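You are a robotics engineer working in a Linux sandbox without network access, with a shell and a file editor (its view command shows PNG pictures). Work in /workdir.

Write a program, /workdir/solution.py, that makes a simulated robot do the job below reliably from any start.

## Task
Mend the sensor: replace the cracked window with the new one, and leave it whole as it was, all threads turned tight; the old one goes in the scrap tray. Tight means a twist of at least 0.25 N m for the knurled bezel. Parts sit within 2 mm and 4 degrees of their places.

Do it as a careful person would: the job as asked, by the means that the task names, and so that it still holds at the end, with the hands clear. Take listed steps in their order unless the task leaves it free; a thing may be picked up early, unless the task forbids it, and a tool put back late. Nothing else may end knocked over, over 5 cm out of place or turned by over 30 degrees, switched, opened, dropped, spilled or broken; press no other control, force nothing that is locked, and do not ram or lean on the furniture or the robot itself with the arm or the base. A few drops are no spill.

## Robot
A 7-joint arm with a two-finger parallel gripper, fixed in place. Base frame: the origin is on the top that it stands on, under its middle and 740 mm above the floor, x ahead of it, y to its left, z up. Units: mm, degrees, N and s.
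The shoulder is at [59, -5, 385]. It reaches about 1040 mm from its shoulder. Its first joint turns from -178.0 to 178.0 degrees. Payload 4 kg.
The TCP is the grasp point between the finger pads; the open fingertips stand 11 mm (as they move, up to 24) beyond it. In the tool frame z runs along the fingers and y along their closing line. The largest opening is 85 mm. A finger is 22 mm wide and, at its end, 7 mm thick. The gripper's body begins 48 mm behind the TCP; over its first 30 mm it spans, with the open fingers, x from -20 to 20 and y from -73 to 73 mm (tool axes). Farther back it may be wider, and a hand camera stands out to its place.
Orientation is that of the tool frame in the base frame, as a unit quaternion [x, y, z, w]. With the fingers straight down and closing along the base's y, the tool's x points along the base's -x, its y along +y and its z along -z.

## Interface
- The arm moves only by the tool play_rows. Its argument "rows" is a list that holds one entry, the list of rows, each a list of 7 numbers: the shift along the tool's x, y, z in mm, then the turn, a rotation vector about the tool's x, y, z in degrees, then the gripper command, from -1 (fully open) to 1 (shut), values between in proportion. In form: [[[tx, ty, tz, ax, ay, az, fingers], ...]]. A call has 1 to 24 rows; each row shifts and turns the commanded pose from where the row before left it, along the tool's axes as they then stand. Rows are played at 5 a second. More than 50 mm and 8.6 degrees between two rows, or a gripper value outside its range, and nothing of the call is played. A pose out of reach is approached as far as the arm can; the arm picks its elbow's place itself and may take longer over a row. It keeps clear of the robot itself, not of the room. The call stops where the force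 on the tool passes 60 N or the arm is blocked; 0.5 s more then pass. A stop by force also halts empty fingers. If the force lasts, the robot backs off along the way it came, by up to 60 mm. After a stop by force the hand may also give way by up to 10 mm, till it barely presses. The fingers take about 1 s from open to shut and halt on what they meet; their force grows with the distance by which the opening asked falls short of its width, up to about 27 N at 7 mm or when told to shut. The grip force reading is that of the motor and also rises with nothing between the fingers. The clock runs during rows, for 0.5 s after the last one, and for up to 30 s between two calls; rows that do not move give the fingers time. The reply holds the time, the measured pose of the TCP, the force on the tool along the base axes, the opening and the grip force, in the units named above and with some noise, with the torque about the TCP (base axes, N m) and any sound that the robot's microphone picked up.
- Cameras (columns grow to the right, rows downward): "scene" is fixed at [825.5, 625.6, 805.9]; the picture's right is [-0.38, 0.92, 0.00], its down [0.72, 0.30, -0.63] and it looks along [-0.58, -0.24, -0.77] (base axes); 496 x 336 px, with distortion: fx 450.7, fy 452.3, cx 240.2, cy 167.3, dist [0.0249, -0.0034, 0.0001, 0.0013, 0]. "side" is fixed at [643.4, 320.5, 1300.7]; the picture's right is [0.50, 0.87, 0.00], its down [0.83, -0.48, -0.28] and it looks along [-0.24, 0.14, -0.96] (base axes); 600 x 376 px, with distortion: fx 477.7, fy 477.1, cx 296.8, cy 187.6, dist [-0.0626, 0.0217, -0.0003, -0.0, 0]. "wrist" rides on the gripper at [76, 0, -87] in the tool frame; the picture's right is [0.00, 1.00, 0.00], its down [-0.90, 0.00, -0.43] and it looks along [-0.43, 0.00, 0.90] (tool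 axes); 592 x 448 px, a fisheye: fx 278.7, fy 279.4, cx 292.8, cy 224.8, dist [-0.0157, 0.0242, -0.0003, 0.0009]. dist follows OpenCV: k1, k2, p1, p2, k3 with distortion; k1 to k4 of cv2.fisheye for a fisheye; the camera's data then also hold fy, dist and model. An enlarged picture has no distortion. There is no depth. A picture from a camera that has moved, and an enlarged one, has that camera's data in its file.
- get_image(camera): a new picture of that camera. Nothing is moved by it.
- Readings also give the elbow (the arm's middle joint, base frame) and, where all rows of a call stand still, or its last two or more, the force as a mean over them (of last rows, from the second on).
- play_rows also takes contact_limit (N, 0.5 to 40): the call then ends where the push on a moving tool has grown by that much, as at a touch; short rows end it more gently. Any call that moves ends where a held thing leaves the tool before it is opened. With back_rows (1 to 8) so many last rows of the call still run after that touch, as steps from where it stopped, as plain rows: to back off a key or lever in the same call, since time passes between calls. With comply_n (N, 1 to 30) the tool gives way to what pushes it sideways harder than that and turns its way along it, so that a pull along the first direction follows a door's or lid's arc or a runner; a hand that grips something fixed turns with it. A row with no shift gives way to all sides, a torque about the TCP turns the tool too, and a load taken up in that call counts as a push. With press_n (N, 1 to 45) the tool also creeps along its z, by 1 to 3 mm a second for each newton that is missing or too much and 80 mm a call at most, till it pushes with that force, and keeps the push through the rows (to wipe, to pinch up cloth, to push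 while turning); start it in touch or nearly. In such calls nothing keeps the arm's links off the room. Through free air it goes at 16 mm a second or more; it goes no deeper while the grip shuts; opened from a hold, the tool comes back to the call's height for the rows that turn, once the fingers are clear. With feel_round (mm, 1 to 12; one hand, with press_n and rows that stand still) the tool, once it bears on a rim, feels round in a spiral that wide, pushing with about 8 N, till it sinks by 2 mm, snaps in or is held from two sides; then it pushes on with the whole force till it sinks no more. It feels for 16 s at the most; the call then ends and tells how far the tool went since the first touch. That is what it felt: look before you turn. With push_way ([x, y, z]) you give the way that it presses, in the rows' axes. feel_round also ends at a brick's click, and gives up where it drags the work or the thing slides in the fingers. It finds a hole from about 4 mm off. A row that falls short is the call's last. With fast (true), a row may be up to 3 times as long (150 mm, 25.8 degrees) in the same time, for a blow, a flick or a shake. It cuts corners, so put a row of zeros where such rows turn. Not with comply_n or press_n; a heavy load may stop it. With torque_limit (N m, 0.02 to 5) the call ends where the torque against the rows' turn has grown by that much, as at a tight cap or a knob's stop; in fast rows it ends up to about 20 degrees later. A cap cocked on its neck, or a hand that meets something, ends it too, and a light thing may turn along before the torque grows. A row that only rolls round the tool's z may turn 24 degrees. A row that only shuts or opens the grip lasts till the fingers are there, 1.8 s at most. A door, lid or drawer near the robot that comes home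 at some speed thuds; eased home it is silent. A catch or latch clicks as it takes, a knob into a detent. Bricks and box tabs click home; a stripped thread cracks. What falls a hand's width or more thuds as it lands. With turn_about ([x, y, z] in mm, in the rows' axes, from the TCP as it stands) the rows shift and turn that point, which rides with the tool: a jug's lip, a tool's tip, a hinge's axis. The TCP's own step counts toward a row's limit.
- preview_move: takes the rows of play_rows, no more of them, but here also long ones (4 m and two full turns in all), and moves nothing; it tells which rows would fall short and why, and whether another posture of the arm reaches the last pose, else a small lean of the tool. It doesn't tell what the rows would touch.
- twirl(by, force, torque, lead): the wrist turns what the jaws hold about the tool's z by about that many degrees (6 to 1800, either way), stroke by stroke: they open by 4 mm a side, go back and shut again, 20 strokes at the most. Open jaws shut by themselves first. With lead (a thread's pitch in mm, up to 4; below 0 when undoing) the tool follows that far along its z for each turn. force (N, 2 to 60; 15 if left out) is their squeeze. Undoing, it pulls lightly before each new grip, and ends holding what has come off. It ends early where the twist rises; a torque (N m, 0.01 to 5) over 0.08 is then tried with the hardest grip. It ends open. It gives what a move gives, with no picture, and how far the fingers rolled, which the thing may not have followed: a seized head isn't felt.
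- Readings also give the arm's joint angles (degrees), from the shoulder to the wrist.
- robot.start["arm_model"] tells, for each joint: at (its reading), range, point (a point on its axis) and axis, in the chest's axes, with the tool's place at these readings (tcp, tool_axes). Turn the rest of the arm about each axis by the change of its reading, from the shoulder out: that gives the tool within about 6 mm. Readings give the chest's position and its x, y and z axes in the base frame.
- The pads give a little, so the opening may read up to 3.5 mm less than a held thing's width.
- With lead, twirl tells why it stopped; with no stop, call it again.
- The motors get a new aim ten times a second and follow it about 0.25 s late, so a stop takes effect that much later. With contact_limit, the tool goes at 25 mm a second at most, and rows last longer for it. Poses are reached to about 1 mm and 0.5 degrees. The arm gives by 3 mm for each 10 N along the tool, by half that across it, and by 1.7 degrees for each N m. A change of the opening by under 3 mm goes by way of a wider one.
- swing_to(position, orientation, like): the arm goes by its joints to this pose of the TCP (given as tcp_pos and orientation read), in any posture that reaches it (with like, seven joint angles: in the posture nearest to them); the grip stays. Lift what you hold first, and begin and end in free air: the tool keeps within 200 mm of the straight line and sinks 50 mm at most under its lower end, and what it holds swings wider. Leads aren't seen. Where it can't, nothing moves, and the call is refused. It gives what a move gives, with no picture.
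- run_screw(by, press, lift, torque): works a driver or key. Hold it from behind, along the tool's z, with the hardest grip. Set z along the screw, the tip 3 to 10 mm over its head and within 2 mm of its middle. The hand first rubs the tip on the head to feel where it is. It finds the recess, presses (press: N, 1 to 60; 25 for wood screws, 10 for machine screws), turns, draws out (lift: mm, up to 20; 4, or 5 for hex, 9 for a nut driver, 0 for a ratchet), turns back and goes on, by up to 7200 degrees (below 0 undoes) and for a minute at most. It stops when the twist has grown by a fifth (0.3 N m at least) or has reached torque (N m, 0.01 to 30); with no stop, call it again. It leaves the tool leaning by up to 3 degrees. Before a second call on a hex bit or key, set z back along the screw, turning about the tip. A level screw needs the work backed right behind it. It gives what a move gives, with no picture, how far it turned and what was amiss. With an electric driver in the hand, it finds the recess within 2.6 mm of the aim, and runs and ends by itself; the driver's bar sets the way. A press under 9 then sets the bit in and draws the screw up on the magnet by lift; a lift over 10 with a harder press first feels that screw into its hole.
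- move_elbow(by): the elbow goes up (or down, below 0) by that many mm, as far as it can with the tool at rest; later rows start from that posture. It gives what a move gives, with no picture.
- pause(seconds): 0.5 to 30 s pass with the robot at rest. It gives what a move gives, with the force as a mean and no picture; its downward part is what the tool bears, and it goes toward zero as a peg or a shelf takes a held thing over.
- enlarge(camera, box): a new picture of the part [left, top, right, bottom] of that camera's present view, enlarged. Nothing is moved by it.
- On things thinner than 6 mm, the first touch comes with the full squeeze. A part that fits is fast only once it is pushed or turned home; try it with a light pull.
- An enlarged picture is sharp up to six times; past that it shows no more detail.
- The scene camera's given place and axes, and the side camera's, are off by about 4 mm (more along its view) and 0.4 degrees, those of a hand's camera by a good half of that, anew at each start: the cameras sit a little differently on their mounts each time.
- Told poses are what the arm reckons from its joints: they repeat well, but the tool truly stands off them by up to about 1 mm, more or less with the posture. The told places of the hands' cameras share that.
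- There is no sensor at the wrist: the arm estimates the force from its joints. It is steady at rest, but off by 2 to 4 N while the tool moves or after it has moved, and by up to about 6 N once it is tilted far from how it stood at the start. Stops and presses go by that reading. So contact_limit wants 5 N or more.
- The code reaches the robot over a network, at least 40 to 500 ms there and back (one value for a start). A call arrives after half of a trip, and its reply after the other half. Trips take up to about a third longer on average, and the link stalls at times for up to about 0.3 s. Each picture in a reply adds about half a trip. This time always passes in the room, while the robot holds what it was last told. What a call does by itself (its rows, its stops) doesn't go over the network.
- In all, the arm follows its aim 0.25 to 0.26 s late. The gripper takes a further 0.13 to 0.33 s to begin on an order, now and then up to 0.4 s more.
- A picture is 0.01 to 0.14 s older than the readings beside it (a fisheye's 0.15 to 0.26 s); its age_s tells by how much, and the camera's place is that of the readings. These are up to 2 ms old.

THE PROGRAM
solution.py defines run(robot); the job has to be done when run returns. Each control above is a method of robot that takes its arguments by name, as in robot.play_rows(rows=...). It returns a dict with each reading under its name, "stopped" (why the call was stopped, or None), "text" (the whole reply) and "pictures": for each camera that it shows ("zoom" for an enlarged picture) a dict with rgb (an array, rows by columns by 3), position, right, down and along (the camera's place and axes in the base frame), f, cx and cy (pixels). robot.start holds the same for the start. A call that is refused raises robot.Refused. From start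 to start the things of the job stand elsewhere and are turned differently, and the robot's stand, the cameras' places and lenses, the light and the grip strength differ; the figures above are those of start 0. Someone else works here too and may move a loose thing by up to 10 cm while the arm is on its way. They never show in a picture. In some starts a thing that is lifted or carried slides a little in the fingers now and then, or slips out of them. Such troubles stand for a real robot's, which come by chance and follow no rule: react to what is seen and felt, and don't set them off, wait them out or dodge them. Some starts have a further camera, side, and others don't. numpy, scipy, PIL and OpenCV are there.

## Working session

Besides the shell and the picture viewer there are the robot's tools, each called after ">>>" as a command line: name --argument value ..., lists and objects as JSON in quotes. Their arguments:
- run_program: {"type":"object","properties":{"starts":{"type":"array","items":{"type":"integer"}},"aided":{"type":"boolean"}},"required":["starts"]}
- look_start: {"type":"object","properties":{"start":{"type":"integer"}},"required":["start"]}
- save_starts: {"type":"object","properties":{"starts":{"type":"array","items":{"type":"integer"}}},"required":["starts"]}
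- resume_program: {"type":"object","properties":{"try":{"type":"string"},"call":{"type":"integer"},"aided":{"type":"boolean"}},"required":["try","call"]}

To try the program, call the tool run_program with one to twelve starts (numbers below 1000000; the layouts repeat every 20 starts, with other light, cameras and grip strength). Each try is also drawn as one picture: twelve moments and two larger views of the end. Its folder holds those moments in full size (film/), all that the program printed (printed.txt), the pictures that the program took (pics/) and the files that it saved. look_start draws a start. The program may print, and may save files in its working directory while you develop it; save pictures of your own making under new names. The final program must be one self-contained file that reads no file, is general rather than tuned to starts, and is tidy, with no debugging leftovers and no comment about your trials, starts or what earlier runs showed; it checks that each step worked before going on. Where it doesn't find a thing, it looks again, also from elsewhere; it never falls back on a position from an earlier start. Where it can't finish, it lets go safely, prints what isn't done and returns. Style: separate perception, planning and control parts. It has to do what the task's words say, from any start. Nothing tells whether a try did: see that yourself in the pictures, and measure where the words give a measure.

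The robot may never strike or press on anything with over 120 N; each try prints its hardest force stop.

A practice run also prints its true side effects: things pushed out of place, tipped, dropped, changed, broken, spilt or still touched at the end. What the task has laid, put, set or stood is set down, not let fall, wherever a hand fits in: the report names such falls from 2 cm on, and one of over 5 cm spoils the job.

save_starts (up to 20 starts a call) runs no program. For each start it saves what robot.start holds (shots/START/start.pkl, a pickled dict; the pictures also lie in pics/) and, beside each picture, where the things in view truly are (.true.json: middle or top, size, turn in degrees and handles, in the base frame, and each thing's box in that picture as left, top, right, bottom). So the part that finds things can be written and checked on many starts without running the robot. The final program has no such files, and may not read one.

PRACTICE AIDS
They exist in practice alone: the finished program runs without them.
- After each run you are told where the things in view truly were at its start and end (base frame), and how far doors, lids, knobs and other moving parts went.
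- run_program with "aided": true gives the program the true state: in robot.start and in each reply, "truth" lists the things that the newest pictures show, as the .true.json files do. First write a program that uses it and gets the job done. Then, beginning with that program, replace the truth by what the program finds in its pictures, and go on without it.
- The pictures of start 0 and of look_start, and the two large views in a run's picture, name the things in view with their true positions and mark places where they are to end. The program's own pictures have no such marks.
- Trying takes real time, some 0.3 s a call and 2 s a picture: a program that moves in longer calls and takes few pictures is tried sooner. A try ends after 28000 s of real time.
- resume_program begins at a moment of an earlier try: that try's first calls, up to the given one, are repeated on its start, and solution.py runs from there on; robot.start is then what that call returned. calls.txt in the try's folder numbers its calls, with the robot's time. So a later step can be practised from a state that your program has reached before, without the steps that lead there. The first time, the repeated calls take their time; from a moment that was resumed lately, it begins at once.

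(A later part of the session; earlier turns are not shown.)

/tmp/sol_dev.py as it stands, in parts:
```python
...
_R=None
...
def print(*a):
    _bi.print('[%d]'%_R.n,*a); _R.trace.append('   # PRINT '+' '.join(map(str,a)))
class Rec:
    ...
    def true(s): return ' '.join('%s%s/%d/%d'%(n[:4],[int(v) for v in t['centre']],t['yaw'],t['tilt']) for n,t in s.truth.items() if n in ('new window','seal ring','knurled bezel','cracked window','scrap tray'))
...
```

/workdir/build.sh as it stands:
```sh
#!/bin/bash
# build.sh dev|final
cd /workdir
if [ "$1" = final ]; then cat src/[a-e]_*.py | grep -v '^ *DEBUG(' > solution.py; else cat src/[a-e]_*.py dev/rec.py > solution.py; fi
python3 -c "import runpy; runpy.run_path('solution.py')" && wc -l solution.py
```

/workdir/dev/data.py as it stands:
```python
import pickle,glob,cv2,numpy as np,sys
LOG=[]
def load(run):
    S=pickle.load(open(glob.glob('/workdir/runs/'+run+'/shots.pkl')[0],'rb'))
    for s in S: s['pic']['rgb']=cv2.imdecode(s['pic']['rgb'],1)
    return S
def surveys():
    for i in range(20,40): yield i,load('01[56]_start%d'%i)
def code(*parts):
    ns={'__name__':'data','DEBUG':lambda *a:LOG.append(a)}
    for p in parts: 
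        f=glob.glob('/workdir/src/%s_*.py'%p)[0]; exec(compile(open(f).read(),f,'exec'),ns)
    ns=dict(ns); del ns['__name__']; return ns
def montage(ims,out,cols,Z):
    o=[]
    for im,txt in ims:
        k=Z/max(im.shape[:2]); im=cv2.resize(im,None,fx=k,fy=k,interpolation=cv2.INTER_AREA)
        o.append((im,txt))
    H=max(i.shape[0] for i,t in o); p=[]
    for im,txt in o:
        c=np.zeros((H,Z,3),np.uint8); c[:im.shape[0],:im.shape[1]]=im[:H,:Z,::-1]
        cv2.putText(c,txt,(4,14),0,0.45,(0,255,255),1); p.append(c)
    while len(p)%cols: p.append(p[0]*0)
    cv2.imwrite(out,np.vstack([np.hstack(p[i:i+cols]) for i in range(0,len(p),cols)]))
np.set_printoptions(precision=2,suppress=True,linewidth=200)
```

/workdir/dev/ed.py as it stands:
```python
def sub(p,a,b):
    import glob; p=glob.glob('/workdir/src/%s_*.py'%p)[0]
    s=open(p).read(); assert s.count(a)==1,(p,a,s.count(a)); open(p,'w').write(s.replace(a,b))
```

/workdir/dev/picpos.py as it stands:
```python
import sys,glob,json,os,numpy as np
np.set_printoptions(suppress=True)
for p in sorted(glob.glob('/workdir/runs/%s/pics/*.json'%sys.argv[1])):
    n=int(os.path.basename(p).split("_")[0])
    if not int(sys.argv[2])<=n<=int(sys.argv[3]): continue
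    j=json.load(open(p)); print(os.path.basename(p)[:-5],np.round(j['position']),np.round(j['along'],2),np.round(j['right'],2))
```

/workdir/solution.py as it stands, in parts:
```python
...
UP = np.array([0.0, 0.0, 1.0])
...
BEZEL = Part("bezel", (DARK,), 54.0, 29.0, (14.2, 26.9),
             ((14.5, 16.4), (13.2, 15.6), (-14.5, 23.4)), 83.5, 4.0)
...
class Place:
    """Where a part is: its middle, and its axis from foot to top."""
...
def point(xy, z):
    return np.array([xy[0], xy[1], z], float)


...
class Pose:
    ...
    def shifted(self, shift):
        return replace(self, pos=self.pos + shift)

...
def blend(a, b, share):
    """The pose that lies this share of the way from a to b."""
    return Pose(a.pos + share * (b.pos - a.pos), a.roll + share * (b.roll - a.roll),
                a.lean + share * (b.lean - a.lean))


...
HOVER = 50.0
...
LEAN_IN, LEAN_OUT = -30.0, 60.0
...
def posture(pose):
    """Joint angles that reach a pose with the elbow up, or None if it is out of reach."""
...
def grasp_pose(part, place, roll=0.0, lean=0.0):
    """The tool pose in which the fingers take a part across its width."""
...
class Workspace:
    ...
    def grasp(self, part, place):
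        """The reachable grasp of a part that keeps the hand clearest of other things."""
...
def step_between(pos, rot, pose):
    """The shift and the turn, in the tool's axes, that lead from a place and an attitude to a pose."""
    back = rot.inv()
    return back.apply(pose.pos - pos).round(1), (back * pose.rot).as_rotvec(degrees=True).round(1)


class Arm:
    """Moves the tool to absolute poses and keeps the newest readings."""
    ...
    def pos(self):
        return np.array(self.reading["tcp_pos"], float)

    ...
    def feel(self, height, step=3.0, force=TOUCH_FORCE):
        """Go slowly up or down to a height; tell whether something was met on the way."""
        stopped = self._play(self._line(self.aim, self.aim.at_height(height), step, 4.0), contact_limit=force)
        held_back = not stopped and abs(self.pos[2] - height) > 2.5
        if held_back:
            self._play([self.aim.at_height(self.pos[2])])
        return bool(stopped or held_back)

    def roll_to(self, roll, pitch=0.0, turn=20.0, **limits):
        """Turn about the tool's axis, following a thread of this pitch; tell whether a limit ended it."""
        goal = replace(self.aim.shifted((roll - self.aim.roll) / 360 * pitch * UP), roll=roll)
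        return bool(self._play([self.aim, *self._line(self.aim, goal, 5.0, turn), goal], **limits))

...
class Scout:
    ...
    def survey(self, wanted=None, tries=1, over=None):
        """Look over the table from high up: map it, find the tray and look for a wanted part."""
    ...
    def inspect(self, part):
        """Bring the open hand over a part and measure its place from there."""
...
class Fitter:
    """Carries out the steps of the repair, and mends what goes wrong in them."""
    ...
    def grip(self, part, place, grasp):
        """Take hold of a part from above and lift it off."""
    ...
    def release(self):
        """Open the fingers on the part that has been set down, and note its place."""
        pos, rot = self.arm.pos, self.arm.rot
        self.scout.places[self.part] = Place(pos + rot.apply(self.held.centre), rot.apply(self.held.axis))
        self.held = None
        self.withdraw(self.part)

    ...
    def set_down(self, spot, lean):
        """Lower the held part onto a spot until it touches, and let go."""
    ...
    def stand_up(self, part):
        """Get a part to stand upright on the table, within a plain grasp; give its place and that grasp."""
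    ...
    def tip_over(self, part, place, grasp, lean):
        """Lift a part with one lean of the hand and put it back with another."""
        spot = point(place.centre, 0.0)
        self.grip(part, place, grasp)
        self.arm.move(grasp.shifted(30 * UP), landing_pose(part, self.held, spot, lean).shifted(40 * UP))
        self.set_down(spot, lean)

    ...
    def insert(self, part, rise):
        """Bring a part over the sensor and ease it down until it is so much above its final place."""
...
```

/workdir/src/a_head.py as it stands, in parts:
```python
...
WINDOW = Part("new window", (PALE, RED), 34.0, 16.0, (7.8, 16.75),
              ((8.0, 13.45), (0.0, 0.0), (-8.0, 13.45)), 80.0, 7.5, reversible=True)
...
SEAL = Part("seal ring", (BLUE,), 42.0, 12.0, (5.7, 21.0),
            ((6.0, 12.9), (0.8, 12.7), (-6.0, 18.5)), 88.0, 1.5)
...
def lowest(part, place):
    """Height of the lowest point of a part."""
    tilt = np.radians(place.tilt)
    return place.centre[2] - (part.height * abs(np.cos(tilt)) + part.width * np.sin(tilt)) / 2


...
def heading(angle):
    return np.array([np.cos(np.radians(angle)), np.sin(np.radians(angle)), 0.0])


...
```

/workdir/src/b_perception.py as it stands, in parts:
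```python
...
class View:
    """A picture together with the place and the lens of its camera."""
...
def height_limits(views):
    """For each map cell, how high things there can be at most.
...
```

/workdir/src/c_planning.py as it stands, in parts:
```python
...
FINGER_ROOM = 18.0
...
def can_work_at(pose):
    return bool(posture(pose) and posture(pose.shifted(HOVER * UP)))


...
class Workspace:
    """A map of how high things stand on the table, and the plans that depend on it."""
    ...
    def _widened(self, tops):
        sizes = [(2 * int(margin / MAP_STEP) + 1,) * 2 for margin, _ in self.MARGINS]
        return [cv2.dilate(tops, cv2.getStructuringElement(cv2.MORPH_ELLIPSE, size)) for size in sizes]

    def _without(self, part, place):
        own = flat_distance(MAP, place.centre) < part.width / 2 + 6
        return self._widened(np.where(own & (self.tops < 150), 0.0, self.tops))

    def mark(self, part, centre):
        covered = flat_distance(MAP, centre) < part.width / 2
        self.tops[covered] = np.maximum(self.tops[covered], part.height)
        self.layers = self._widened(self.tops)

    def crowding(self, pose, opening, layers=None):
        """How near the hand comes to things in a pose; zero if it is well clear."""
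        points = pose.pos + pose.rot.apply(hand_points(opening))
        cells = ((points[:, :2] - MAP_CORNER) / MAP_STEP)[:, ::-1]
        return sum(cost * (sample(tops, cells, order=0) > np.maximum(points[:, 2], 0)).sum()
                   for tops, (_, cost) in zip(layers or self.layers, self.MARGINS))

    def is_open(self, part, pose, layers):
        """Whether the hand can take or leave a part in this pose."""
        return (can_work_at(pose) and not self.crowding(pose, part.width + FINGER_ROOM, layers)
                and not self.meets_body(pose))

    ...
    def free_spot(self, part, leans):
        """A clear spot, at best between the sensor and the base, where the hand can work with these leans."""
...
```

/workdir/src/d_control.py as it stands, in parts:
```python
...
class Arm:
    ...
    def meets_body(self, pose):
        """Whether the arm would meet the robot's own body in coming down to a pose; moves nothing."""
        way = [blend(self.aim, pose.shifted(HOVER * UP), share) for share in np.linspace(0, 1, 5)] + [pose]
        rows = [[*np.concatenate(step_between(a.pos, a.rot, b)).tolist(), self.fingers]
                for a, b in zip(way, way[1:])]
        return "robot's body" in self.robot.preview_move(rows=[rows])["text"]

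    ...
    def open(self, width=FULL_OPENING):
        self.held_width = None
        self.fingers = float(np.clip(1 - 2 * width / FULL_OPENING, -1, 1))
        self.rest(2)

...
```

>>> run_program --starts '[2110,2111,2112,2113,2114,2115,2116,2117,2118,2119]'

```text
start 2110: the program ran to its end; ended at 512 s after 301 calls; force stops 0; side effects: none; picture: runs/077_start2110/film.png
truly, at the start (base frame, mm): new window middle [538.0, 171.0, 8.0], turned -169.0 degrees; seal ring middle [550.0, 90.0, 88.0], turned 0.0 degrees; knurled bezel middle [550.0, 90.0, 83.0], turned 0.0 degrees; cracked window middle [550.0, 90.0, 80.0], turned 0.0 degrees; scrap tray inside top [833.0, 52.0, 4.0], turned 4.0 degrees; service leaflet middle [550.0, 417.0, 133.0], turned -14.0 degrees; seal carton middle [170.0, 410.0, 30.0], turned -4.0 degrees; window carton middle [80.0, 240.0, 30.0], turned 7.0 degrees
truly, at the end (base frame, mm): new window middle [550.0, 90.0, 80.0], turned 107.0 degrees; seal ring middle [550.0, 90.0, 88.0], turned -1.0 degrees; knurled bezel middle [550.0, 90.0, 83.0], turned 170.0 degrees; cracked window middle [834.0, 55.0, 12.0], turned -7.0 degrees; scrap tray inside top [833.0, 52.0, 4.0], turned 4.0 degrees; scrap tray middle [833.0, 52.0, 14.0], turned 4.0 degrees; wipe carton middle [1020.0, 250.0, 30.0], turned -8.0 degrees; bezel carton middle [920.0, 420.0, 30.0], turned 3.0 degrees
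The bezel bears a twist of 0.61 N m.
The window is replaced, the bezel is tight and the old window lies in the tray.

start 2111: the program ran to its end; ended at 490 s after 315 calls; force stops 0; side effects: none; picture: runs/077_start2111/film.png
truly, at the start (base frame, mm): new window middle [400.0, 181.0, 8.0], turned -38.0 degrees; seal ring middle [550.0, 140.0, 88.0], turned 0.0 degrees; knurled bezel middle [550.0, 140.0, 83.0], turned 0.0 degrees; cracked window middle [550.0, 140.0, 80.0], turned 0.0 degrees; scrap tray inside top [788.0, 65.0, 4.0], turned -19.0 degrees; service leaflet middle [605.0, 383.0, 133.0], turned 16.0 degrees; seal carton middle [170.0, 460.0, 30.0], turned -4.0 degrees
truly, at the end (base frame, mm): new window middle [550.0, 140.0, 80.0], turned 54.0 degrees; seal ring middle [550.0, 140.0, 88.0], turned 5.0 degrees; knurled bezel middle [550.0, 140.0, 83.0], turned 178.0 degrees; cracked window middle [789.0, 68.0, 12.0], turned 19.0 degrees; scrap tray inside top [788.0, 65.0, 4.0], turned -19.0 degrees; scrap tray middle [788.0, 65.0, 14.0], turned -19.0 degrees; wipe carton middle [1020.0, 300.0, 30.0], turned -8.0 degrees; service leaflet middle [605.0, 383.0, 133.0], turned 16.0 degrees
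The bezel bears a twist of 0.51 N m.
The window is replaced, the bezel is tight and the old window lies in the tray.

start 2112: the program ran to its end; ended at 499 s after 308 calls; force stops 0; side effects: none; picture: runs/077_start2112/film.png
truly, at the start (base frame, mm): new window middle [578.0, 265.0, 8.0], turned 90.0 degrees; seal ring middle [550.0, 190.0, 88.0], turned 0.0 degrees; knurled bezel middle [550.0, 190.0, 83.0], turned 0.0 degrees; cracked window middle [550.0, 190.0, 80.0], turned 0.0 degrees; scrap tray inside top [719.0, 180.0, 4.0], turned -6.0 degrees; service leaflet middle [625.0, 432.0, 133.0], turned -2.0 degrees; window carton middle [80.0, 340.0, 30.0], turned 7.0 degrees; seal carton middle [170.0, 510.0, 30.0], turned -4.0 degrees
truly, at the end (base frame, mm): new window middle [550.0, 190.0, 80.0], turned -156.0 degrees; seal ring middle [550.0, 190.0, 88.0], turned 45.0 degrees; knurled bezel middle [550.0, 190.0, 83.0], turned 172.0 degrees; cracked window middle [720.0, 175.0, 12.0], turned 9.0 degrees; scrap tray inside top [719.0, 180.0, 4.0], turned -6.0 degrees; scrap tray middle [719.0, 180.0, 14.0], turned -6.0 degrees; service leaflet middle [625.0, 432.0, 133.0], turned -2.0 degrees; wipe carton middle [1020.0, 350.0, 30.0], turned -8.0 degrees; bezel carton middle [920.0, 520.0, 30.0], turned 3.0 degrees
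The bezel bears a twist of 0.52 N m.
The window is replaced, the bezel is tight and the old window lies in the tray.

start 2113: the program ran to its end; ended at 555 s after 302 calls; force stops 0; side effects: none; picture: runs/077_start2113/film.png
truly, at the start (base frame, mm): new window middle [543.0, -53.0, 8.0], turned 115.0 degrees; seal ring middle [500.0, 90.0, 88.0], turned 0.0 degrees; knurled bezel middle [500.0, 90.0, 83.0], turned 0.0 degrees; cracked window middle [500.0, 90.0, 80.0], turned 0.0 degrees; scrap tray inside top [784.0, 115.0, 4.0], turned 9.0 degrees; service leaflet middle [509.0, 395.0, 133.0], turned 10.0 degrees; scrap tray middle [784.0, 115.0, 14.0], turned 9.0 degrees
truly, at the end (base frame, mm): new window middle [500.0, 90.0, 80.0], turned 133.0 degrees; seal ring middle [500.0, 90.0, 88.0], turned 16.0 degrees; knurled bezel middle [500.0, 90.0, 83.0], turned 172.0 degrees; cracked window middle [780.0, 116.0, 12.0], turned 27.0 degrees; scrap tray inside top [784.0, 115.0, 4.0], turned 9.0 degrees; scrap tray middle [784.0, 115.0, 14.0], turned 9.0 degrees; wipe carton middle [970.0, 250.0, 30.0], turned -8.0 degrees; bezel carton middle [870.0, 420.0, 30.0], turned 3.0 degrees; service leaflet middle [509.0, 395.0, 133.0], turned 10.0 degrees
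The bezel bears a twist of 0.45 N m.
The window is replaced, the bezel is tight and the old window lies in the tray.

start 2114: the program ran to its end; ended at 511 s after 299 calls; force stops 0; side effects: none; picture: runs/077_start2114/film.png
truly, at the start (base frame, mm): new window middle [270.0, 238.0, 8.0], turned 79.0 degrees; seal ring middle [450.0, 190.0, 88.0], turned 0.0 degrees; knurled bezel middle [450.0, 190.0, 83.0], turned 0.0 degrees; cracked window middle [450.0, 190.0, 80.0], turned 0.0 degrees; scrap tray inside top [713.0, 106.0, 4.0], turned -26.0 degrees; service leaflet middle [398.0, 462.0, 133.0], turned -14.0 degrees; seal carton middle [70.0, 510.0, 30.0], turned -4.0 degrees; window carton middle [-20.0, 340.0, 30.0], turned 7.0 degrees
truly, at the end (base frame, mm): new window middle [450.0, 190.0, 80.0], turned 57.0 degrees; seal ring middle [451.0, 190.0, 88.0], turned 60.0 degrees; knurled bezel middle [450.0, 190.0, 83.0], turned 172.0 degrees; cracked window middle [713.0, 112.0, 12.0], turned 28.0 degrees; scrap tray inside top [714.0, 106.0, 4.0], turned -26.0 degrees; scrap tray middle [714.0, 106.0, 14.0], turned -26.0 degrees; wipe carton middle [920.0, 350.0, 30.0], turned -8.0 degrees; bezel carton middle [820.0, 520.0, 30.0], turned 3.0 degrees
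The bezel bears a twist of 0.70 N m.
The window is replaced, the bezel is tight and the old window lies in the tray.

start 2115: the program ran to its end; ended at 520 s after 310 calls; force stops 0; side effects: none; picture: runs/077_start2115/film.png
truly, at the start (base frame, mm): new window middle [450.0, 244.0, 8.0], turned 112.0 degrees; seal ring middle [550.0, 190.0, 88.0], turned 0.0 degrees; knurled bezel middle [550.0, 190.0, 83.0], turned 0.0 degrees; cracked window middle [550.0, 190.0, 80.0], turned 0.0 degrees; scrap tray inside top [747.0, 195.0, 4.0], turned -19.0 degrees
truly, at the end (base frame, mm): new window middle [550.0, 190.0, 80.0], turned 162.0 degrees; seal ring middle [550.0, 190.0, 88.0], turned 2.0 degrees; knurled bezel middle [550.0, 190.0, 83.0], turned 169.0 degrees; cracked window middle [749.0, 193.0, 12.0], turned -6.0 degrees; scrap tray inside top [747.0, 195.0, 4.0], turned -19.0 degrees; scrap tray middle [747.0, 195.0, 14.0], turned -19.0 degrees; wipe carton middle [1020.0, 350.0, 30.0], turned -8.0 degrees; service leaflet middle [504.0, 451.0, 133.0], turned -13.0 degrees; bezel carton middle [920.0, 520.0, 30.0], turned 3.0 degrees
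The bezel bears a twist of 0.86 N m.
The window is replaced, the bezel is tight and the old window lies in the tray.

start 2116: the program ran to its end; ended at 496 s after 295 calls; force stops 0; side effects: none; picture: runs/077_start2116/film.png
truly, at the start (base frame, mm): new window middle [355.0, 274.0, 8.0], turned -174.0 degrees; seal ring middle [550.0, 190.0, 88.0], turned 0.0 degrees; knurled bezel middle [550.0, 190.0, 83.0], turned 0.0 degrees; cracked window middle [550.0, 190.0, 80.0], turned 0.0 degrees; scrap tray inside top [804.0, 136.0, 4.0], turned -22.0 degrees; window carton middle [80.0, 340.0, 30.0], turned 7.0 degrees; seal carton middle [170.0, 510.0, 30.0], turned -4.0 degrees; service leaflet middle [580.0, 522.0, 133.0], turned 13.0 degrees
truly, at the end (base frame, mm): new window middle [550.0, 190.0, 80.0], turned 164.0 degrees; seal ring middle [550.0, 190.0, 88.0], turned 29.0 degrees; knurled bezel middle [550.0, 190.0, 83.0], turned 171.0 degrees; cracked window middle [799.0, 136.0, 12.0], turned -11.0 degrees; scrap tray inside top [804.0, 136.0, 4.0], turned -22.0 degrees; scrap tray middle [804.0, 136.0, 14.0], turned -22.0 degrees; wipe carton middle [1020.0, 350.0, 30.0], turned -8.0 degrees; bezel carton middle [920.0, 520.0, 30.0], turned 3.0 degrees; service leaflet middle [580.0, 522.0, 133.0], turned 13.0 degrees
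The bezel bears a twist of 0.74 N m.
The window is replaced, the bezel is tight and the old window lies in the tray.

start 2117: the program ran to its end; ended at 511 s after 319 calls; force stops 0; side effects: none; picture: runs/077_start2117/film.png
truly, at the start (base frame, mm): new window middle [107.0, 795.0, 8.0], turned -133.0 degrees; seal ring middle [190.0, 550.0, 88.0], turned -90.0 degrees; knurled bezel middle [190.0, 550.0, 83.0], turned -90.0 degrees; cracked window middle [190.0, 550.0, 80.0], turned -90.0 degrees; scrap tray inside top [179.0, 254.0, 4.0], turned -113.0 degrees; scrap tray middle [179.0, 254.0, 14.0], turned -113.0 degrees
truly, at the end (base frame, mm): new window middle [191.0, 550.0, 80.0], turned -141.0 degrees; seal ring middle [191.0, 550.0, 88.0], turned -116.0 degrees; knurled bezel middle [190.0, 550.0, 83.0], turned 77.0 degrees; cracked window middle [180.0, 255.0, 12.0], turned -132.0 degrees; scrap tray inside top [179.0, 254.0, 4.0], turned -113.0 degrees; scrap tray middle [179.0, 254.0, 14.0], turned -113.0 degrees; wipe carton middle [350.0, 80.0, 30.0], turned -98.0 degrees; bezel carton middle [520.0, 180.0, 30.0], turned -87.0 degrees; service leaflet middle [533.0, 508.0, 133.0], turned -76.0 degrees
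The bezel bears a twist of 0.57 N m.
The window is replaced, the bezel is tight and the old window lies in the tray.

start 2118: the program ran to its end; ended at 520 s after 331 calls; force stops 0; side effects: none; picture: runs/077_start2118/film.png
truly, at the start (base frame, mm): new window middle [379.0, 21.0, 8.0], turned 126.0 degrees; seal ring middle [500.0, 90.0, 88.0], turned 0.0 degrees; knurled bezel middle [500.0, 90.0, 83.0], turned 0.0 degrees; cracked window middle [500.0, 90.0, 80.0], turned 0.0 degrees; scrap tray inside top [786.0, 121.0, 4.0], turned -16.0 degrees
truly, at the end (base frame, mm): new window middle [500.0, 90.0, 80.0], turned -144.0 degrees; seal ring middle [501.0, 90.0, 88.0], turned -61.0 degrees; knurled bezel middle [500.0, 90.0, 83.0], turned 168.0 degrees; cracked window middle [785.0, 120.0, 12.0], turned -63.0 degrees; scrap tray inside top [786.0, 121.0, 4.0], turned -16.0 degrees; scrap tray middle [786.0, 121.0, 14.0], turned -16.0 degrees; wipe carton middle [970.0, 250.0, 30.0], turned -8.0 degrees; bezel carton middle [870.0, 420.0, 30.0], turned 3.0 degrees; service leaflet middle [548.0, 415.0, 133.0], turned 13.0 degrees
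The bezel bears a twist of 0.70 N m.
The window is replaced, the bezel is tight and the old window lies in the tray.

start 2119: the program ran to its end; ended at 524 s after 319 calls; force stops 0; side effects: none; picture: runs/077_start2119/film.png
truly, at the start (base frame, mm): new window middle [435.0, 201.0, 8.0], turned -70.0 degrees; seal ring middle [500.0, 90.0, 88.0], turned 0.0 degrees; knurled bezel middle [500.0, 90.0, 83.0], turned 0.0 degrees; cracked window middle [500.0, 90.0, 80.0], turned 0.0 degrees; scrap tray inside top [680.0, 9.0, 4.0], turned -1.0 degrees
truly, at the end (base frame, mm): new window middle [501.0, 90.0, 80.0], turned 48.0 degrees; seal ring middle [501.0, 90.0, 88.0], turned -15.0 degrees; knurled bezel middle [500.0, 90.0, 83.0], turned 171.0 degrees; cracked window middle [681.0, 8.0, 12.0], turned -11.0 degrees; scrap tray inside top [680.0, 9.0, 4.0], turned -1.0 degrees; scrap tray middle [680.0, 9.0, 14.0], turned -1.0 degrees; wipe carton middle [970.0, 250.0, 30.0], turned -8.0 degrees; service leaflet middle [521.0, 399.0, 133.0], turned 17.0 degrees
Trying again, as the fingers did not get hold of the part.
The bezel bears a twist of 0.49 N m.
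The window is replaced, the bezel is tight and the old window lies in the tray.
```

```bash
cd /workdir; awk '{if($4!=p){if(n>15)print s,t,p,n; n=0; s=$1; t=$2} p=$4; n++} END{print s,p,n}' runs/076_start2101/calls.txt; python3 dev/picpos.py 076_start2101 40 9999 | grep -v "scene\|side" | sort -n | awk -F']' '{print $1 "]" $2 "]"}' | tr -s ' ' | tr '\n' ';'
```

```text
40 67.5 play_rows 33
333 519.0 preview_move 2955
3386 1000.4 play_rows 35
3422 1076.2 play_rows 23
3480 play_rows 2
043_zoom [620. 215. 204.] [-0.4 -0.16 -0.9 ];048_zoom [581. 257. 231.] [-0.17 -0.4 -0.9 ];098_zoom [458. 150. 152.] [-0.4 -0.15 -0.9 ];106_zoom [456. 147. 162.] [-0.4 -0.15 -0.9 ];111_zoom [624. 176. 244.] [-0.42 0.06 -0.9 ];129_zoom [424. 272. 151.] [-0.34 -0.26 -0.9 ];136_zoom [424. 271. 161.] [-0.34 -0.26 -0.9 ];140_zoom [620. 215. 241.] [-0.4 -0.16 -0.9 ];150_wrist [840. 114. 233.] [-0.37 -0.06 -0.93];152_wrist [832. 114. 233.] [-0.37 -0.06 -0.93];154_zoom [833. 114. 168.] [-0.37 -0.06 -0.93];162_zoom [831. 112. 175.] [-0.34 -0.05 -0.94];163_wrist [831. 112. 174.] [-0.34 -0.05 -0.94];168_zoom [522. 266. 172.] [-0.42 0.07 -0.9 ];177_zoom [620. 216. 213.] [-0.4 -0.16 -0.9 ];192_zoom [619. 216. 225.] [-0.4 -0.16 -0.9 ];196_zoom [423. 271. 160.] [-0.35 -0.26 -0.9 ];206_zoom [620. 216. 217.] [-0.4 -0.16 -0.9 ];220_zoom [620. 215. 228.] [-0.4 -0.16 -0.9 ];224_zoom [456. 148. 162.] [-0.4 -0.15 -0.9 ];241_wrist [577. 117. 427.] [-0.16 0.4 -0.9 ];242_zoom [577. 117. 427.] [-0.16 0.4 -0.9 ];244_wrist [620. 215. 427.] [-0.4 -0.16 -0.9 ];246_wrist [522. 258. 427.] [ 0.15 -0.4 -0.9 ];253_zoom [419. 226. 162.] [-0.43 0.04 -0.9 ];256_zoom [620. 214. 228.] [-0.4 -0.15 -0.9 ];259_zoom [419. 224. 162.] [-0.43 0.04 -0.9 ];279_zoom [622. 49. 152.] [-0.43 -0.04 -0.9 ];286_zoom [622. 48. 162.] [-0.43 -0.04 -0.9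 ];300_zoom [499. 38. 184.] [ 0.56 0.05 -0.82];308_zoom [621. 48. 174.] [-0.43 -0.04 -0.9 ];327_wrist [577. 117. 427.] [-0.16 0.41 -0.9 ];328_zoom [577. 117. 427.] [-0.16 0.41 -0.9 ];330_wrist [620. 216. 428.] [-0.4 -0.15 -0.9 ];332_wrist [522. 258. 428.] [ 0.15 -0.4 -0.9 ];343_wrist [577. 118. 428.] [-0.15 0.4 -0.9 ];345_wrist [620. 216. 428.] [-0.4 -0.16 -0.9 ];348_wrist [522. 259. 428.] [ 0.16 -0.4 -0.9 ];355_zoom [615. 16. 179.] [-0.43 0.02 -0.9 ];357_zoom [622. 215. 228.] [-0.4 -0.16 -0.9 ];360_zoom [614. 13. 175.] [-0.42 0.03 -0.9 ];3345_zoom [458. 149. 163.] [-0.4 -0.15 -0.9 ];3357_wrist [576. 117. 427.] [-0.16 0.41 -0.9 ];3359_wrist [620. 215. 426.] [-0.4 -0.16 -0.9 ];3362_wrist [522. 258. 427.] [ 0.15 -0.4 -0.91];3368_zoom [459. 150. 174.] [-0.41 -0.15 -0.9 ];3370_zoom [620. 216. 228.] [-0.4 -0.15 -0.9 ];3373_zoom [459. 149. 174.] [-0.4 -0.15 -0.9 ];3392_zoom [622. 50. 164.] [-0.43 -0.04 -0.9 ];3399_zoom [622. 50. 175.] [-0.43 -0.04 -0.9 ];3411_zoom [501. 39. 172.] [ 0.56 0.05 -0.82];3418_zoom [621. 50. 163.] [-0.43 -0.04 -0.9 ];3426_zoom [619. 215. 222.] [-0.4 -0.15 -0.9 ];3438_zoom [620. 214. 220.] [-0.4 -0.15 -0.9 ];3476_zoom [619. 217. 216.] [-0.4 -0.16 -0.9 ];3534_zoom [830. 118. 174.] [-0.34 -0.06 -0.94];3535_wrist [830. 118. 174.] [-0.34 -0.06 -0.94];
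```

View /workdir/runs/076_start2101/film.png

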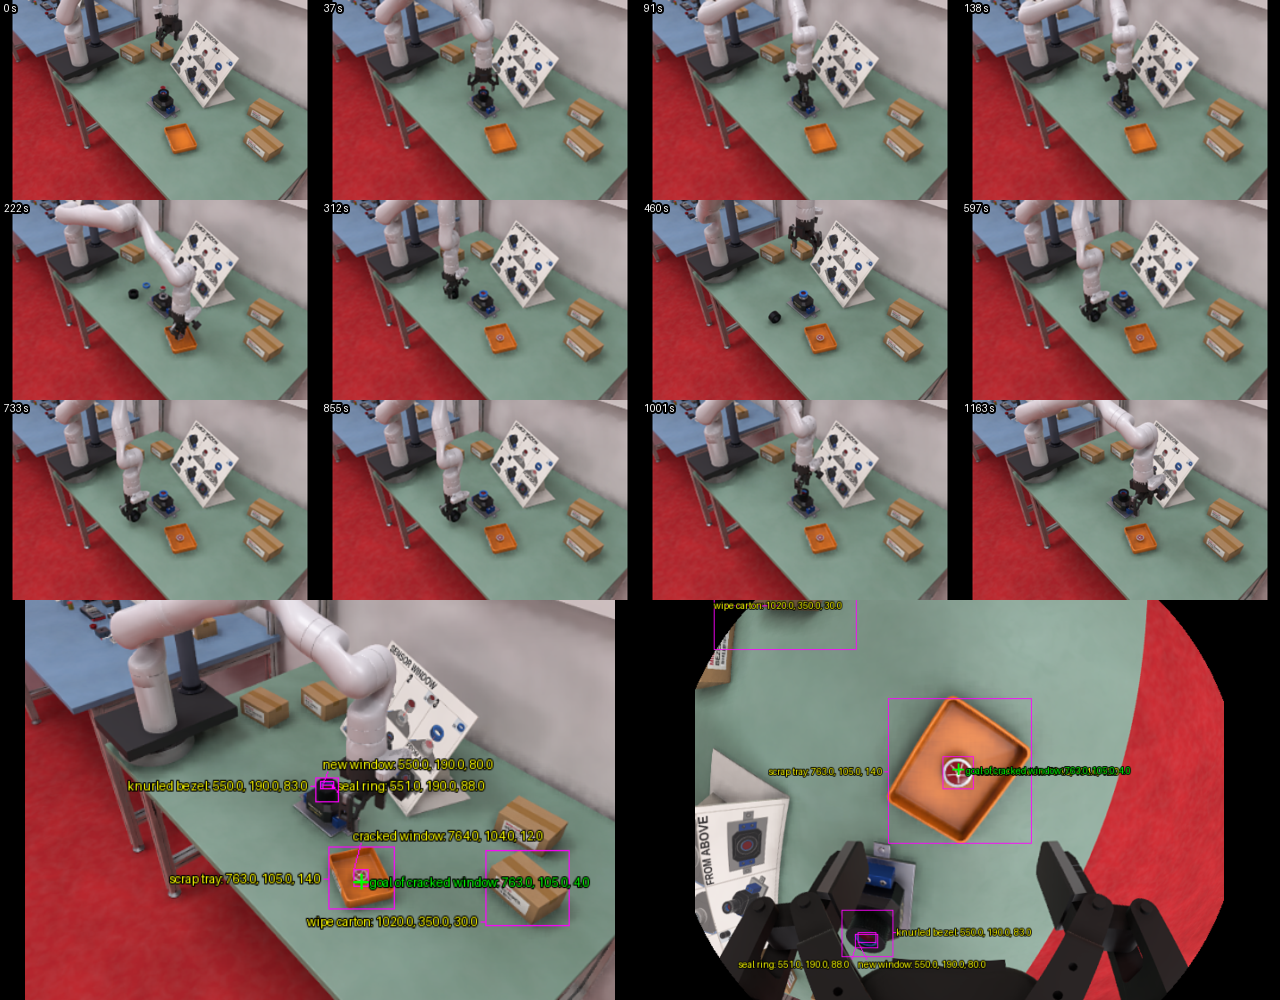

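```bash
cd /workdir; cat src/[a-e]_*.py | grep -v '^ *DEBUG(' > solution.py; cat >> solution.py <<'E'

def run(robot):
    arm=Arm(robot); arm.fingers=1.0
    print(arm.aim, arm.reading['joint angles'])
    def pv(way):
        rows = [[*np.concatenate(step_between(a.pos, a.rot, b)).tolist(), 1.0] for a, b in zip(way, way[1:])]
        t=robot.preview_move(rows=[rows])["text"]
        return ' | '.join(l for l in t.split('\n') if not l.startswith(('t:','tcp_pos','orient','ft_f','torque','grip','elbow','chest')))[:420]
    for spot in ((546,42),(385,122),(480,-20)):
        for lean in (60,-30,0):
            pose=grasp_pose(BEZEL, Place(point(spot,0), UP), 0.0, lean)
            way = [blend(arm.aim, pose.shifted(HOVER * UP), share) for share in np.linspace(0, 1, 5)] + [pose]
            print(spot,lean,posture(pose) and np.round(posture(pose)),pv(way))
E
```

```text
(no output)
```

>>> resume_program --try "076_start2101" --call 332 --aided true

```text
start 2101: the program ran to its end; ended at 520 s after 9 calls; force stops 0; side effects: window bezel is still touched; picture: runs/078_start2101/film.png
truly, at the start (base frame, mm): new window middle [446.0, 279.0, 8.0], turned -138.0 degrees; seal ring middle [550.0, 190.0, 88.0], turned 0.0 degrees; knurled bezel middle [550.0, 190.0, 83.0], turned 0.0 degrees; cracked window middle [550.0, 190.0, 80.0], turned 0.0 degrees; scrap tray inside top [763.0, 105.0, 4.0], turned -24.0 degrees; service leaflet middle [522.0, 495.0, 133.0], turned -18.0 degrees; seal carton middle [170.0, 510.0, 30.0], turned -4.0 degrees; window carton middle [80.0, 340.0, 30.0], turned 7.0 degrees
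truly, at the end (base frame, mm): new window middle [550.0, 190.0, 80.0], turned -107.0 degrees; seal ring middle [550.0, 190.0, 88.0], turned 57.0 degrees; knurled bezel middle [538.0, 18.0, 37.0], turned -93.0 degrees; cracked window middle [764.0, 104.0, 12.0], turned 64.0 degrees; scrap tray inside top [763.0, 105.0, 4.0], turned -24.0 degrees; scrap tray middle [763.0, 105.0, 14.0], turned -24.0 degrees
Pose(pos=array([538.3,  17.4,  47. ]), roll=np.float64(-5.405995741714986), lean=np.float64(0.464673804041563)) [6.8, 53.1, 7.6, 100.6, -13.7, 26.8, 6.8]
(546, 42) 60 [   5.   86.    0.  135.    0. -102.    0.] every row is in reach
(546, 42) -30 [ 5. 75.  0. 55.  0. 80.  0.] every row is in reach
(546, 42) 0 [ 5. 57.  0. 98.  0. 26.  0.] every row is in reach
(385, 122) 60 None would fall short: row 3, 4, 5 (row 3: joint 4 at its end (1 is at the shoulder); short by 39.0 mm and 13.0 degrees; no clear posture reaches the last pose from here; it does with the tool turned by [7.0, 3.0, 13.0] degrees about the base axes)
(385, 122) -30 [21. 63.  0. 92.  0. 55.  0.] every row is in reach
(385, 122) 0 [ 21.  51.   0. 125.   0.   3.   0.] every row is in reach
(480, -20) 60 None would fall short: row 3, 4, 5 (row 3: joint 4 at its end (1 is at the shoulder); short by 3.0 mm and 2.0 degrees; another posture of the arm reaches the last pose)
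(480, -20) -30 [-3. 68.  0. 75.  0. 67.  0.] every row is in reach
(480, -20) 0 [ -3.  53.   0. 111.   0.  15.   0.] every row is in reach
```

```bash
cd /workdir/dev; python3 - <<'E'
from ed import sub
sub('c', '''        return self._widened(np.where(own & (self.tops < 150), 0.0, self.tops))

''', '''        return np.where(own & (self.tops < 150), 0.0, self.tops)

    def vacate(self, part, place):
        self.tops = self._without(part, place)
        self.layers = self._widened(self.tops)

''')
sub('c', '''    def is_open(self, part, pose, layers):
        """Whether the hand can take or leave a part in this pose."""
        return (can_work_at(pose) and not self.crowding(pose, part.width + FINGER_ROOM, layers)
                and not self.meets_body(pose))
''', '''    def is_open(self, part, poses, layers):
        """Whether the hand can take or leave a part in each of these poses."""
        opening = part.width + FINGER_ROOM
        return (all(can_work_at(pose) and not self.crowding(pose, opening, layers) for pose in poses)
                and not any(self.meets_body(pose) for pose in poses))
''')
sub('c', '''        layers = self._without(part, place)
''', '''        layers = self._widened(self._without(part, place))
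''')
sub('c', '''        layers = self._without(part, place)[:1]
        if all(self.is_open(part, pose, layers) for pose in poses):
''', '''        if self.is_open(part, poses, [self._without(part, place)]):
''')
sub('c', '''                poses = (grasp_pose(part, Place(spot + shift * outward, UP), 0.0, lean)
                         for lean in leans for shift in (-10, 10))
                if all(self.is_open(part, pose, layers) for pose in poses):
''', '''                poses = [grasp_pose(part, Place(spot + shift * outward, UP), 0.0, lean)
                         for lean in leans for shift in (-10, 10)]
                if self.is_open(part, poses, layers):
''')
E
ls ../runs/076_start2101/pics | grep "^3[45][0-9]_.*png" | tr '\n' ' '
cat > t18.py <<'E'
from data import *
import json,time,os
globals().update(code('a','b','c'))
def pic(name):
    p='/workdir/runs/076_start2101/pics/'+name; j=json.load(open(p+'.json')); j['rgb']=cv2.imread(p+'.png')[...,::-1]; return j
names=[os.path.basename(f)[:-4] for f in sorted(glob.glob('/workdir/runs/076_start2101/pics/3[45]?_*.png')) if 'zoom' not in f]
views=[View(pic(n)) for n in names]
tray=next(filter(None,map(find_tray,views)))
N=[0]
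def mb(p): N[0]+=1; return False
for vac in (0,1):
    w=Workspace(height_limits(views),np.array([550.,190,83.5]),tray,mb); N[0]=0
    if vac: w.vacate(BEZEL,Place(np.array([538.,18,27]),heading(0)))
    t=time.time()
    try: r=w.free_spot(BEZEL,(60,-30,0))
    except Mishap as m: r=m
    print('vacated',vac,r,'previews',N[0],'%.1f s'%(time.time()-t))
sub=w.tops[210:340,230:400]
cv2.imwrite('t.png',cv2.resize(np.uint8(np.clip(sub*2+50*(sub>0),0,255)),None,fx=4,fy=4,interpolation=0))
E
python3 t18.py
```

```text
343_wrist.png 345_wrist.png 348_wrist.png 349_scene.png 350_side.png 355_zoom.png 357_zoom.png vacated 0 there is no free spot for the bezel previews 0 3.0 s
vacated 1 [548.  44.   0.] previews 6 0.1 s
```

View /workdir/dev/t.png

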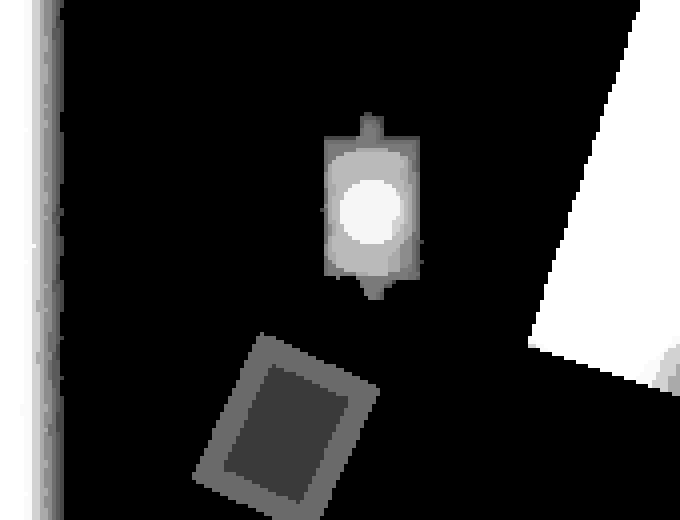

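```bash
cd /workdir/dev; python3 - <<'E'
from ed import sub
sub('e', '''            return False
        self.held = held
        return True
''', '''            return False
        self.held = held
        if lowest(part, place) < 2.5:
            self.scout.space.vacate(part, place)
        return True
''')
E
cat > t19.py <<'E'
from data import *
import json,time,os
globals().update(code('a','b','c'))
W={0:(274,655),1:(446,279),2:(353,199),3:(172,760),4:(377,324),5:(127,829),6:(322,238),7:(260,246),8:(194,304),9:(454,196),10:(538,171),11:(400,181),12:(578,265),13:(543,-53),14:(270,238),15:(450,244),16:(355,274),17:(107,795),18:(379,21),19:(435,201)}
S={0:(254,453),1:(550,190),2:(500,140),3:(190,550),4:(550,190),5:(190,550),6:(500,190),7:(450,190),8:(450,190),9:(550,90),10:(550,90),11:(550,140),12:(550,190),13:(500,90),14:(450,190),15:(550,190),16:(550,190),17:(190,550),18:(500,90),19:(500,90)}
def pic(p):
    j=json.load(open(p+'.json')); j['rgb']=cv2.imread(p+'.png')[...,::-1]; return j
for d in sorted(glob.glob('/workdir/runs/07[4567]_start*')):
    n=int(d[-4:]); L=n%20
    fs=[f[:-4] for f in sorted(glob.glob(d+'/pics/0[0-2]?_*.png')) if 'zoom' not in f and int(os.path.basename(f)[:3])>7]
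    views=[View(pic(f)) for f in fs]
    w=Workspace(height_limits(views),point(S[L],83.5),next(filter(None,map(find_tray,views)),None),lambda p:False)
    at={WINDOW:point(W[L],0)}
    for part in (BEZEL,SEAL): at[part]=w.free_spot(part,(0.,0.)); w.mark(part,at[part])
    out=[]
    for part in (WINDOW,SEAL,BEZEL):
        w.vacate(part,Place(at[part],UP))
        try: out.append(w.free_spot(part,(60,-30,0))[:2].astype(int))
        except Mishap as m: out.append('NONE')
    print(n,len(views),at[BEZEL][:2].astype(int),at[SEAL][:2].astype(int),'|',*out)
E
python3 t19.py
```

```text
1080 5 [244 292] [124 340] | [436 332] [436 332] [428 324]
1081 5 [388 132] [404  28] | [556  60] [556  52] [548  52]
1082 5 [404  28] [404 -68] | [564   4] [564   4] [556   4]
1083 5 [236 300] [ 60 524] | [-36 492] [ 52 524] [ 52 524]
1084 5 [388 132] [404  28] | [556  60] [556  52] [548  52]
1085 5 [268 388] [ 76 460] | [-20 492] [ 60 500] [ 60 492]
1086 5 [404  60] [508  60] | [564 -20] [556  60] [548  52]
1087 5 [404  52] [508  60] | [564 -20] [556  60] [548  52]
1088 5 [404  52] [300 252] | [556  60] [556  60] [548  52]
1089 5 [412   4] [388 116] | [556 -60] [556 -60] [548 -52]
1090 5 [412   4] [380 132] | [556 -60] [556 -60] [548 -60]
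1091 5 [404  52] [500  12] | [556 -68] [564   4] [556  -4]
1092 5 [388 132] [404  28] | [556  60] [556  52] [548  52]
1093 5 [404 -36] [364 172] | [556 -60] [556 -60] [548 -60]
1094 6 [404  52] [508  60] | [564 -20] [556  28] [548  44]
1095 5 [388 132] [404  28] | [556  60] [556  52] [548  52]
1096 5 [388 132] [404  28] | [556  60] [556  52] [548  52]
1097 5 [100 412] [236 396] | [ 60 508] [ 52 508] [ 52 492]
1098 5 [364 164] [404 -68] | [556 -60] [556 -60] [548 -60]
1099 5 [404 -36] [508 -36] | [ 548 -116] [ 548 -116] [ 540 -108]
2100 5 [244 292] [124 340] | [436 332] [436 332] [436 324]
2101 5 [388 132] [404  28] | [556  52] [556  52] [548  44]
2102 5 [412  12] [516  12] | [556 -76] [564  -4] [556  -4]
2103 5 [236 300] [ 60 524] | [-20 492] [ 60 524] [ 52 524]
2104 5 [388 132] [404  28] | [556  60] [556  60] [548  52]
2105 5 [260 388] [ 60 460] | [-28 508] [ 52 508] [ 52 500]
2106 5 [404  68] [508  60] | [564 -20] [556  60] [548  52]
2107 5 [404  52] [508  60] | [564 -20] [556  60] [548  52]
2108 5 [404  52] [300 252] | [556  60] [556  60] [548  52]
2109 5 [412   4] [380 132] | [556 -60] [556 -60] [548 -60]
2110 5 [388 116] [412   4] | [556 -60] [556 -60] [548 -60]
2111 5 [404  52] [500  12] | [556 -68] [564  -4] [556  -4]
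2112 5 [388 132] [404  28] | [556  60] [556  52] [548  52]
2113 5 [404 -28] [364 172] | [556 -60] [556 -60] [548 -60]
2114 5 [404  52] [508  60] | [564 -20] [556  28] [548  44]
2115 5 [388 132] [404  28] | [556  60] [556  52] [548  52]
2116 5 [388 132] [404  28] | [556  60] [556  52] [548  52]
2117 5 [100 412] [220 396] | [ 60 508] [ 52 508] [ 52 492]
2118 5 [356 180] [404 -68] | [556 -60] [556 -60] [548 -60]
2119 5 [404 -28] [364 164] | [ 548 -116] [ 548 -116] [ 540 -108]
```

```bash
cd /workdir; cat > dev/x_tip.py <<'E'

def upset(f):
    part=(BEZEL,WINDOW)[int(f.scout.sensor[0]<300)]
    if getattr(f,'upset',0): return
    f.grip(part,*f.stand_up(part))
    f.set_down(f.scout.space.free_spot(part,(LEAN_OUT,LEAN_IN,0.0)),0.0)
    place=f.scout.inspect(part)
    f.tip_over(part,place,grasp_pose(part,place,0.0,LEAN_IN),LEAN_OUT); f.upset=1
    place=f.scout.inspect(part); g=f.scout.space.grasp(part,place)
    f.grip(part,place,g); f.arm.roll_to(f.arm.aim.roll+50); f.arm.feel(g.pos[2]-5); f.release()
    print('upset',part.name,_R.true())
    f.scout.survey()
_steps=Fitter.steps
def steps(f):
    s=_steps(f); s.insert(6,('upset',upset,f)); return s[:8]
Fitter.steps=steps
E
./build.sh dev; cat dev/x_tip.py >> solution.py
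```

```text
1603 solution.py
```

>>> run_program --starts '[341,357,358]' --aided true

```text
start 341: the program ran to its end; ended at 614 s after 344 calls; force stops 0; side effects: none; picture: runs/079_start341/film.png
truly, at the start (base frame, mm): new window middle [446.0, 279.0, 8.0], turned -138.0 degrees; seal ring middle [550.0, 190.0, 88.0], turned 0.0 degrees; knurled bezel middle [550.0, 190.0, 83.0], turned 0.0 degrees; cracked window middle [550.0, 190.0, 80.0], turned 0.0 degrees; scrap tray inside top [763.0, 105.0, 4.0], turned -24.0 degrees; service leaflet middle [522.0, 495.0, 133.0], turned -18.0 degrees
truly, at the end (base frame, mm): new window middle [550.0, 190.0, 80.0], turned -108.0 degrees; seal ring middle [550.0, 190.0, 88.0], turned 45.0 degrees; knurled bezel middle [550.0, 190.0, 83.0], turned 159.0 degrees; cracked window middle [763.0, 103.0, 12.0], turned 47.0 degrees; scrap tray inside top [763.0, 105.0, 4.0], turned -24.0 degrees; scrap tray middle [763.0, 105.0, 14.0], turned -24.0 degrees; service leaflet middle [522.0, 495.0, 133.0], turned -18.0 degrees
[183] upset bezel new [446, 279, 8]/-138/0 seal[404, 28, 6]/29/0 knur[546, 47, 27]/146/90 crac[763, 103, 12]/47/0 scra[763, 105, 14]/-24/0
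[344] The window is replaced, the bezel is tight and the old window lies in the tray.

start 357: the program ran to its end; ended at 649 s after 373 calls; force stops 0; side effects: none; picture: runs/079_start357/film.png
truly, at the start (base frame, mm): new window middle [107.0, 795.0, 8.0], turned -133.0 degrees; seal ring middle [190.0, 550.0, 88.0], turned -90.0 degrees; knurled bezel middle [190.0, 550.0, 83.0], turned -90.0 degrees; cracked window middle [190.0, 550.0, 80.0], turned -90.0 degrees; scrap tray inside top [179.0, 254.0, 4.0], turned -113.0 degrees; bezel carton middle [520.0, 180.0, 30.0], turned -87.0 degrees; wipe carton middle [350.0, 80.0, 30.0], turned -98.0 degrees; scrap tray middle [179.0, 254.0, 14.0], turned -113.0 degrees; service leaflet middle [533.0, 508.0, 133.0], turned -76.0 degrees
truly, at the end (base frame, mm): new window middle [190.0, 550.0, 80.0], turned -114.0 degrees; seal ring middle [190.0, 551.0, 88.0], turned -92.0 degrees; knurled bezel middle [190.0, 550.0, 83.0], turned 79.0 degrees; cracked window middle [181.0, 253.0, 12.0], turned -132.0 degrees; scrap tray inside top [179.0, 254.0, 4.0], turned -113.0 degrees; scrap tray middle [179.0, 254.0, 14.0], turned -113.0 degrees; service leaflet middle [533.0, 508.0, 133.0], turned -76.0 degrees
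[211] upset new window new [-32, 489, 17]/-120/90 seal[60, 509, 6]/-79/0 knur[100, 412, 15]/115/0 crac[181, 253, 12]/-132/0 scra[179, 254, 14]/-113/0
[373] The window is replaced, the bezel is tight and the old window lies in the tray.

start 358: the program ran to its end; ended at 661 s after 389 calls; force stops 0; side effects: none; picture: runs/079_start358/film.png
truly, at the start (base frame, mm): new window middle [379.0, 21.0, 8.0], turned 126.0 degrees; seal ring middle [500.0, 90.0, 88.0], turned 0.0 degrees; knurled bezel middle [500.0, 90.0, 83.0], turned 0.0 degrees; cracked window middle [500.0, 90.0, 80.0], turned 0.0 degrees; scrap tray inside top [786.0, 120.0, 4.0], turned -16.0 degrees
truly, at the end (base frame, mm): new window middle [500.0, 90.0, 80.0], turned 151.0 degrees; seal ring middle [500.0, 90.0, 88.0], turned 0.0 degrees; knurled bezel middle [500.0, 90.0, 83.0], turned 166.0 degrees; cracked window middle [789.0, 124.0, 12.0], turned -1.0 degrees; scrap tray inside top [786.0, 120.0, 4.0], turned -16.0 degrees; scrap tray middle [786.0, 120.0, 14.0], turned -16.0 degrees; service leaflet middle [548.0, 415.0, 133.0], turned 13.0 degrees
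[175] upset bezel new [379, 21, 8]/126/0 seal[517, -53, 6]/-18/0 knur[581, -113, 27]/-52/90 crac[789, 124, 12]/-1/0 scra[786, 120, 14]/-16/0
[204] Trying again, as a part slipped out of the fingers.
[205] !! assemble>recover>let_go>move ['stopped in row 2: the held thing left the tool; the commanded pose is now the measured one']
[205] Trying again, as the arm was stopped in row 2: the held thing left the tool; the commanded pose is now the measured one.
[389] The window is replaced, the bezel is tight and the old window lies in the tray.
```

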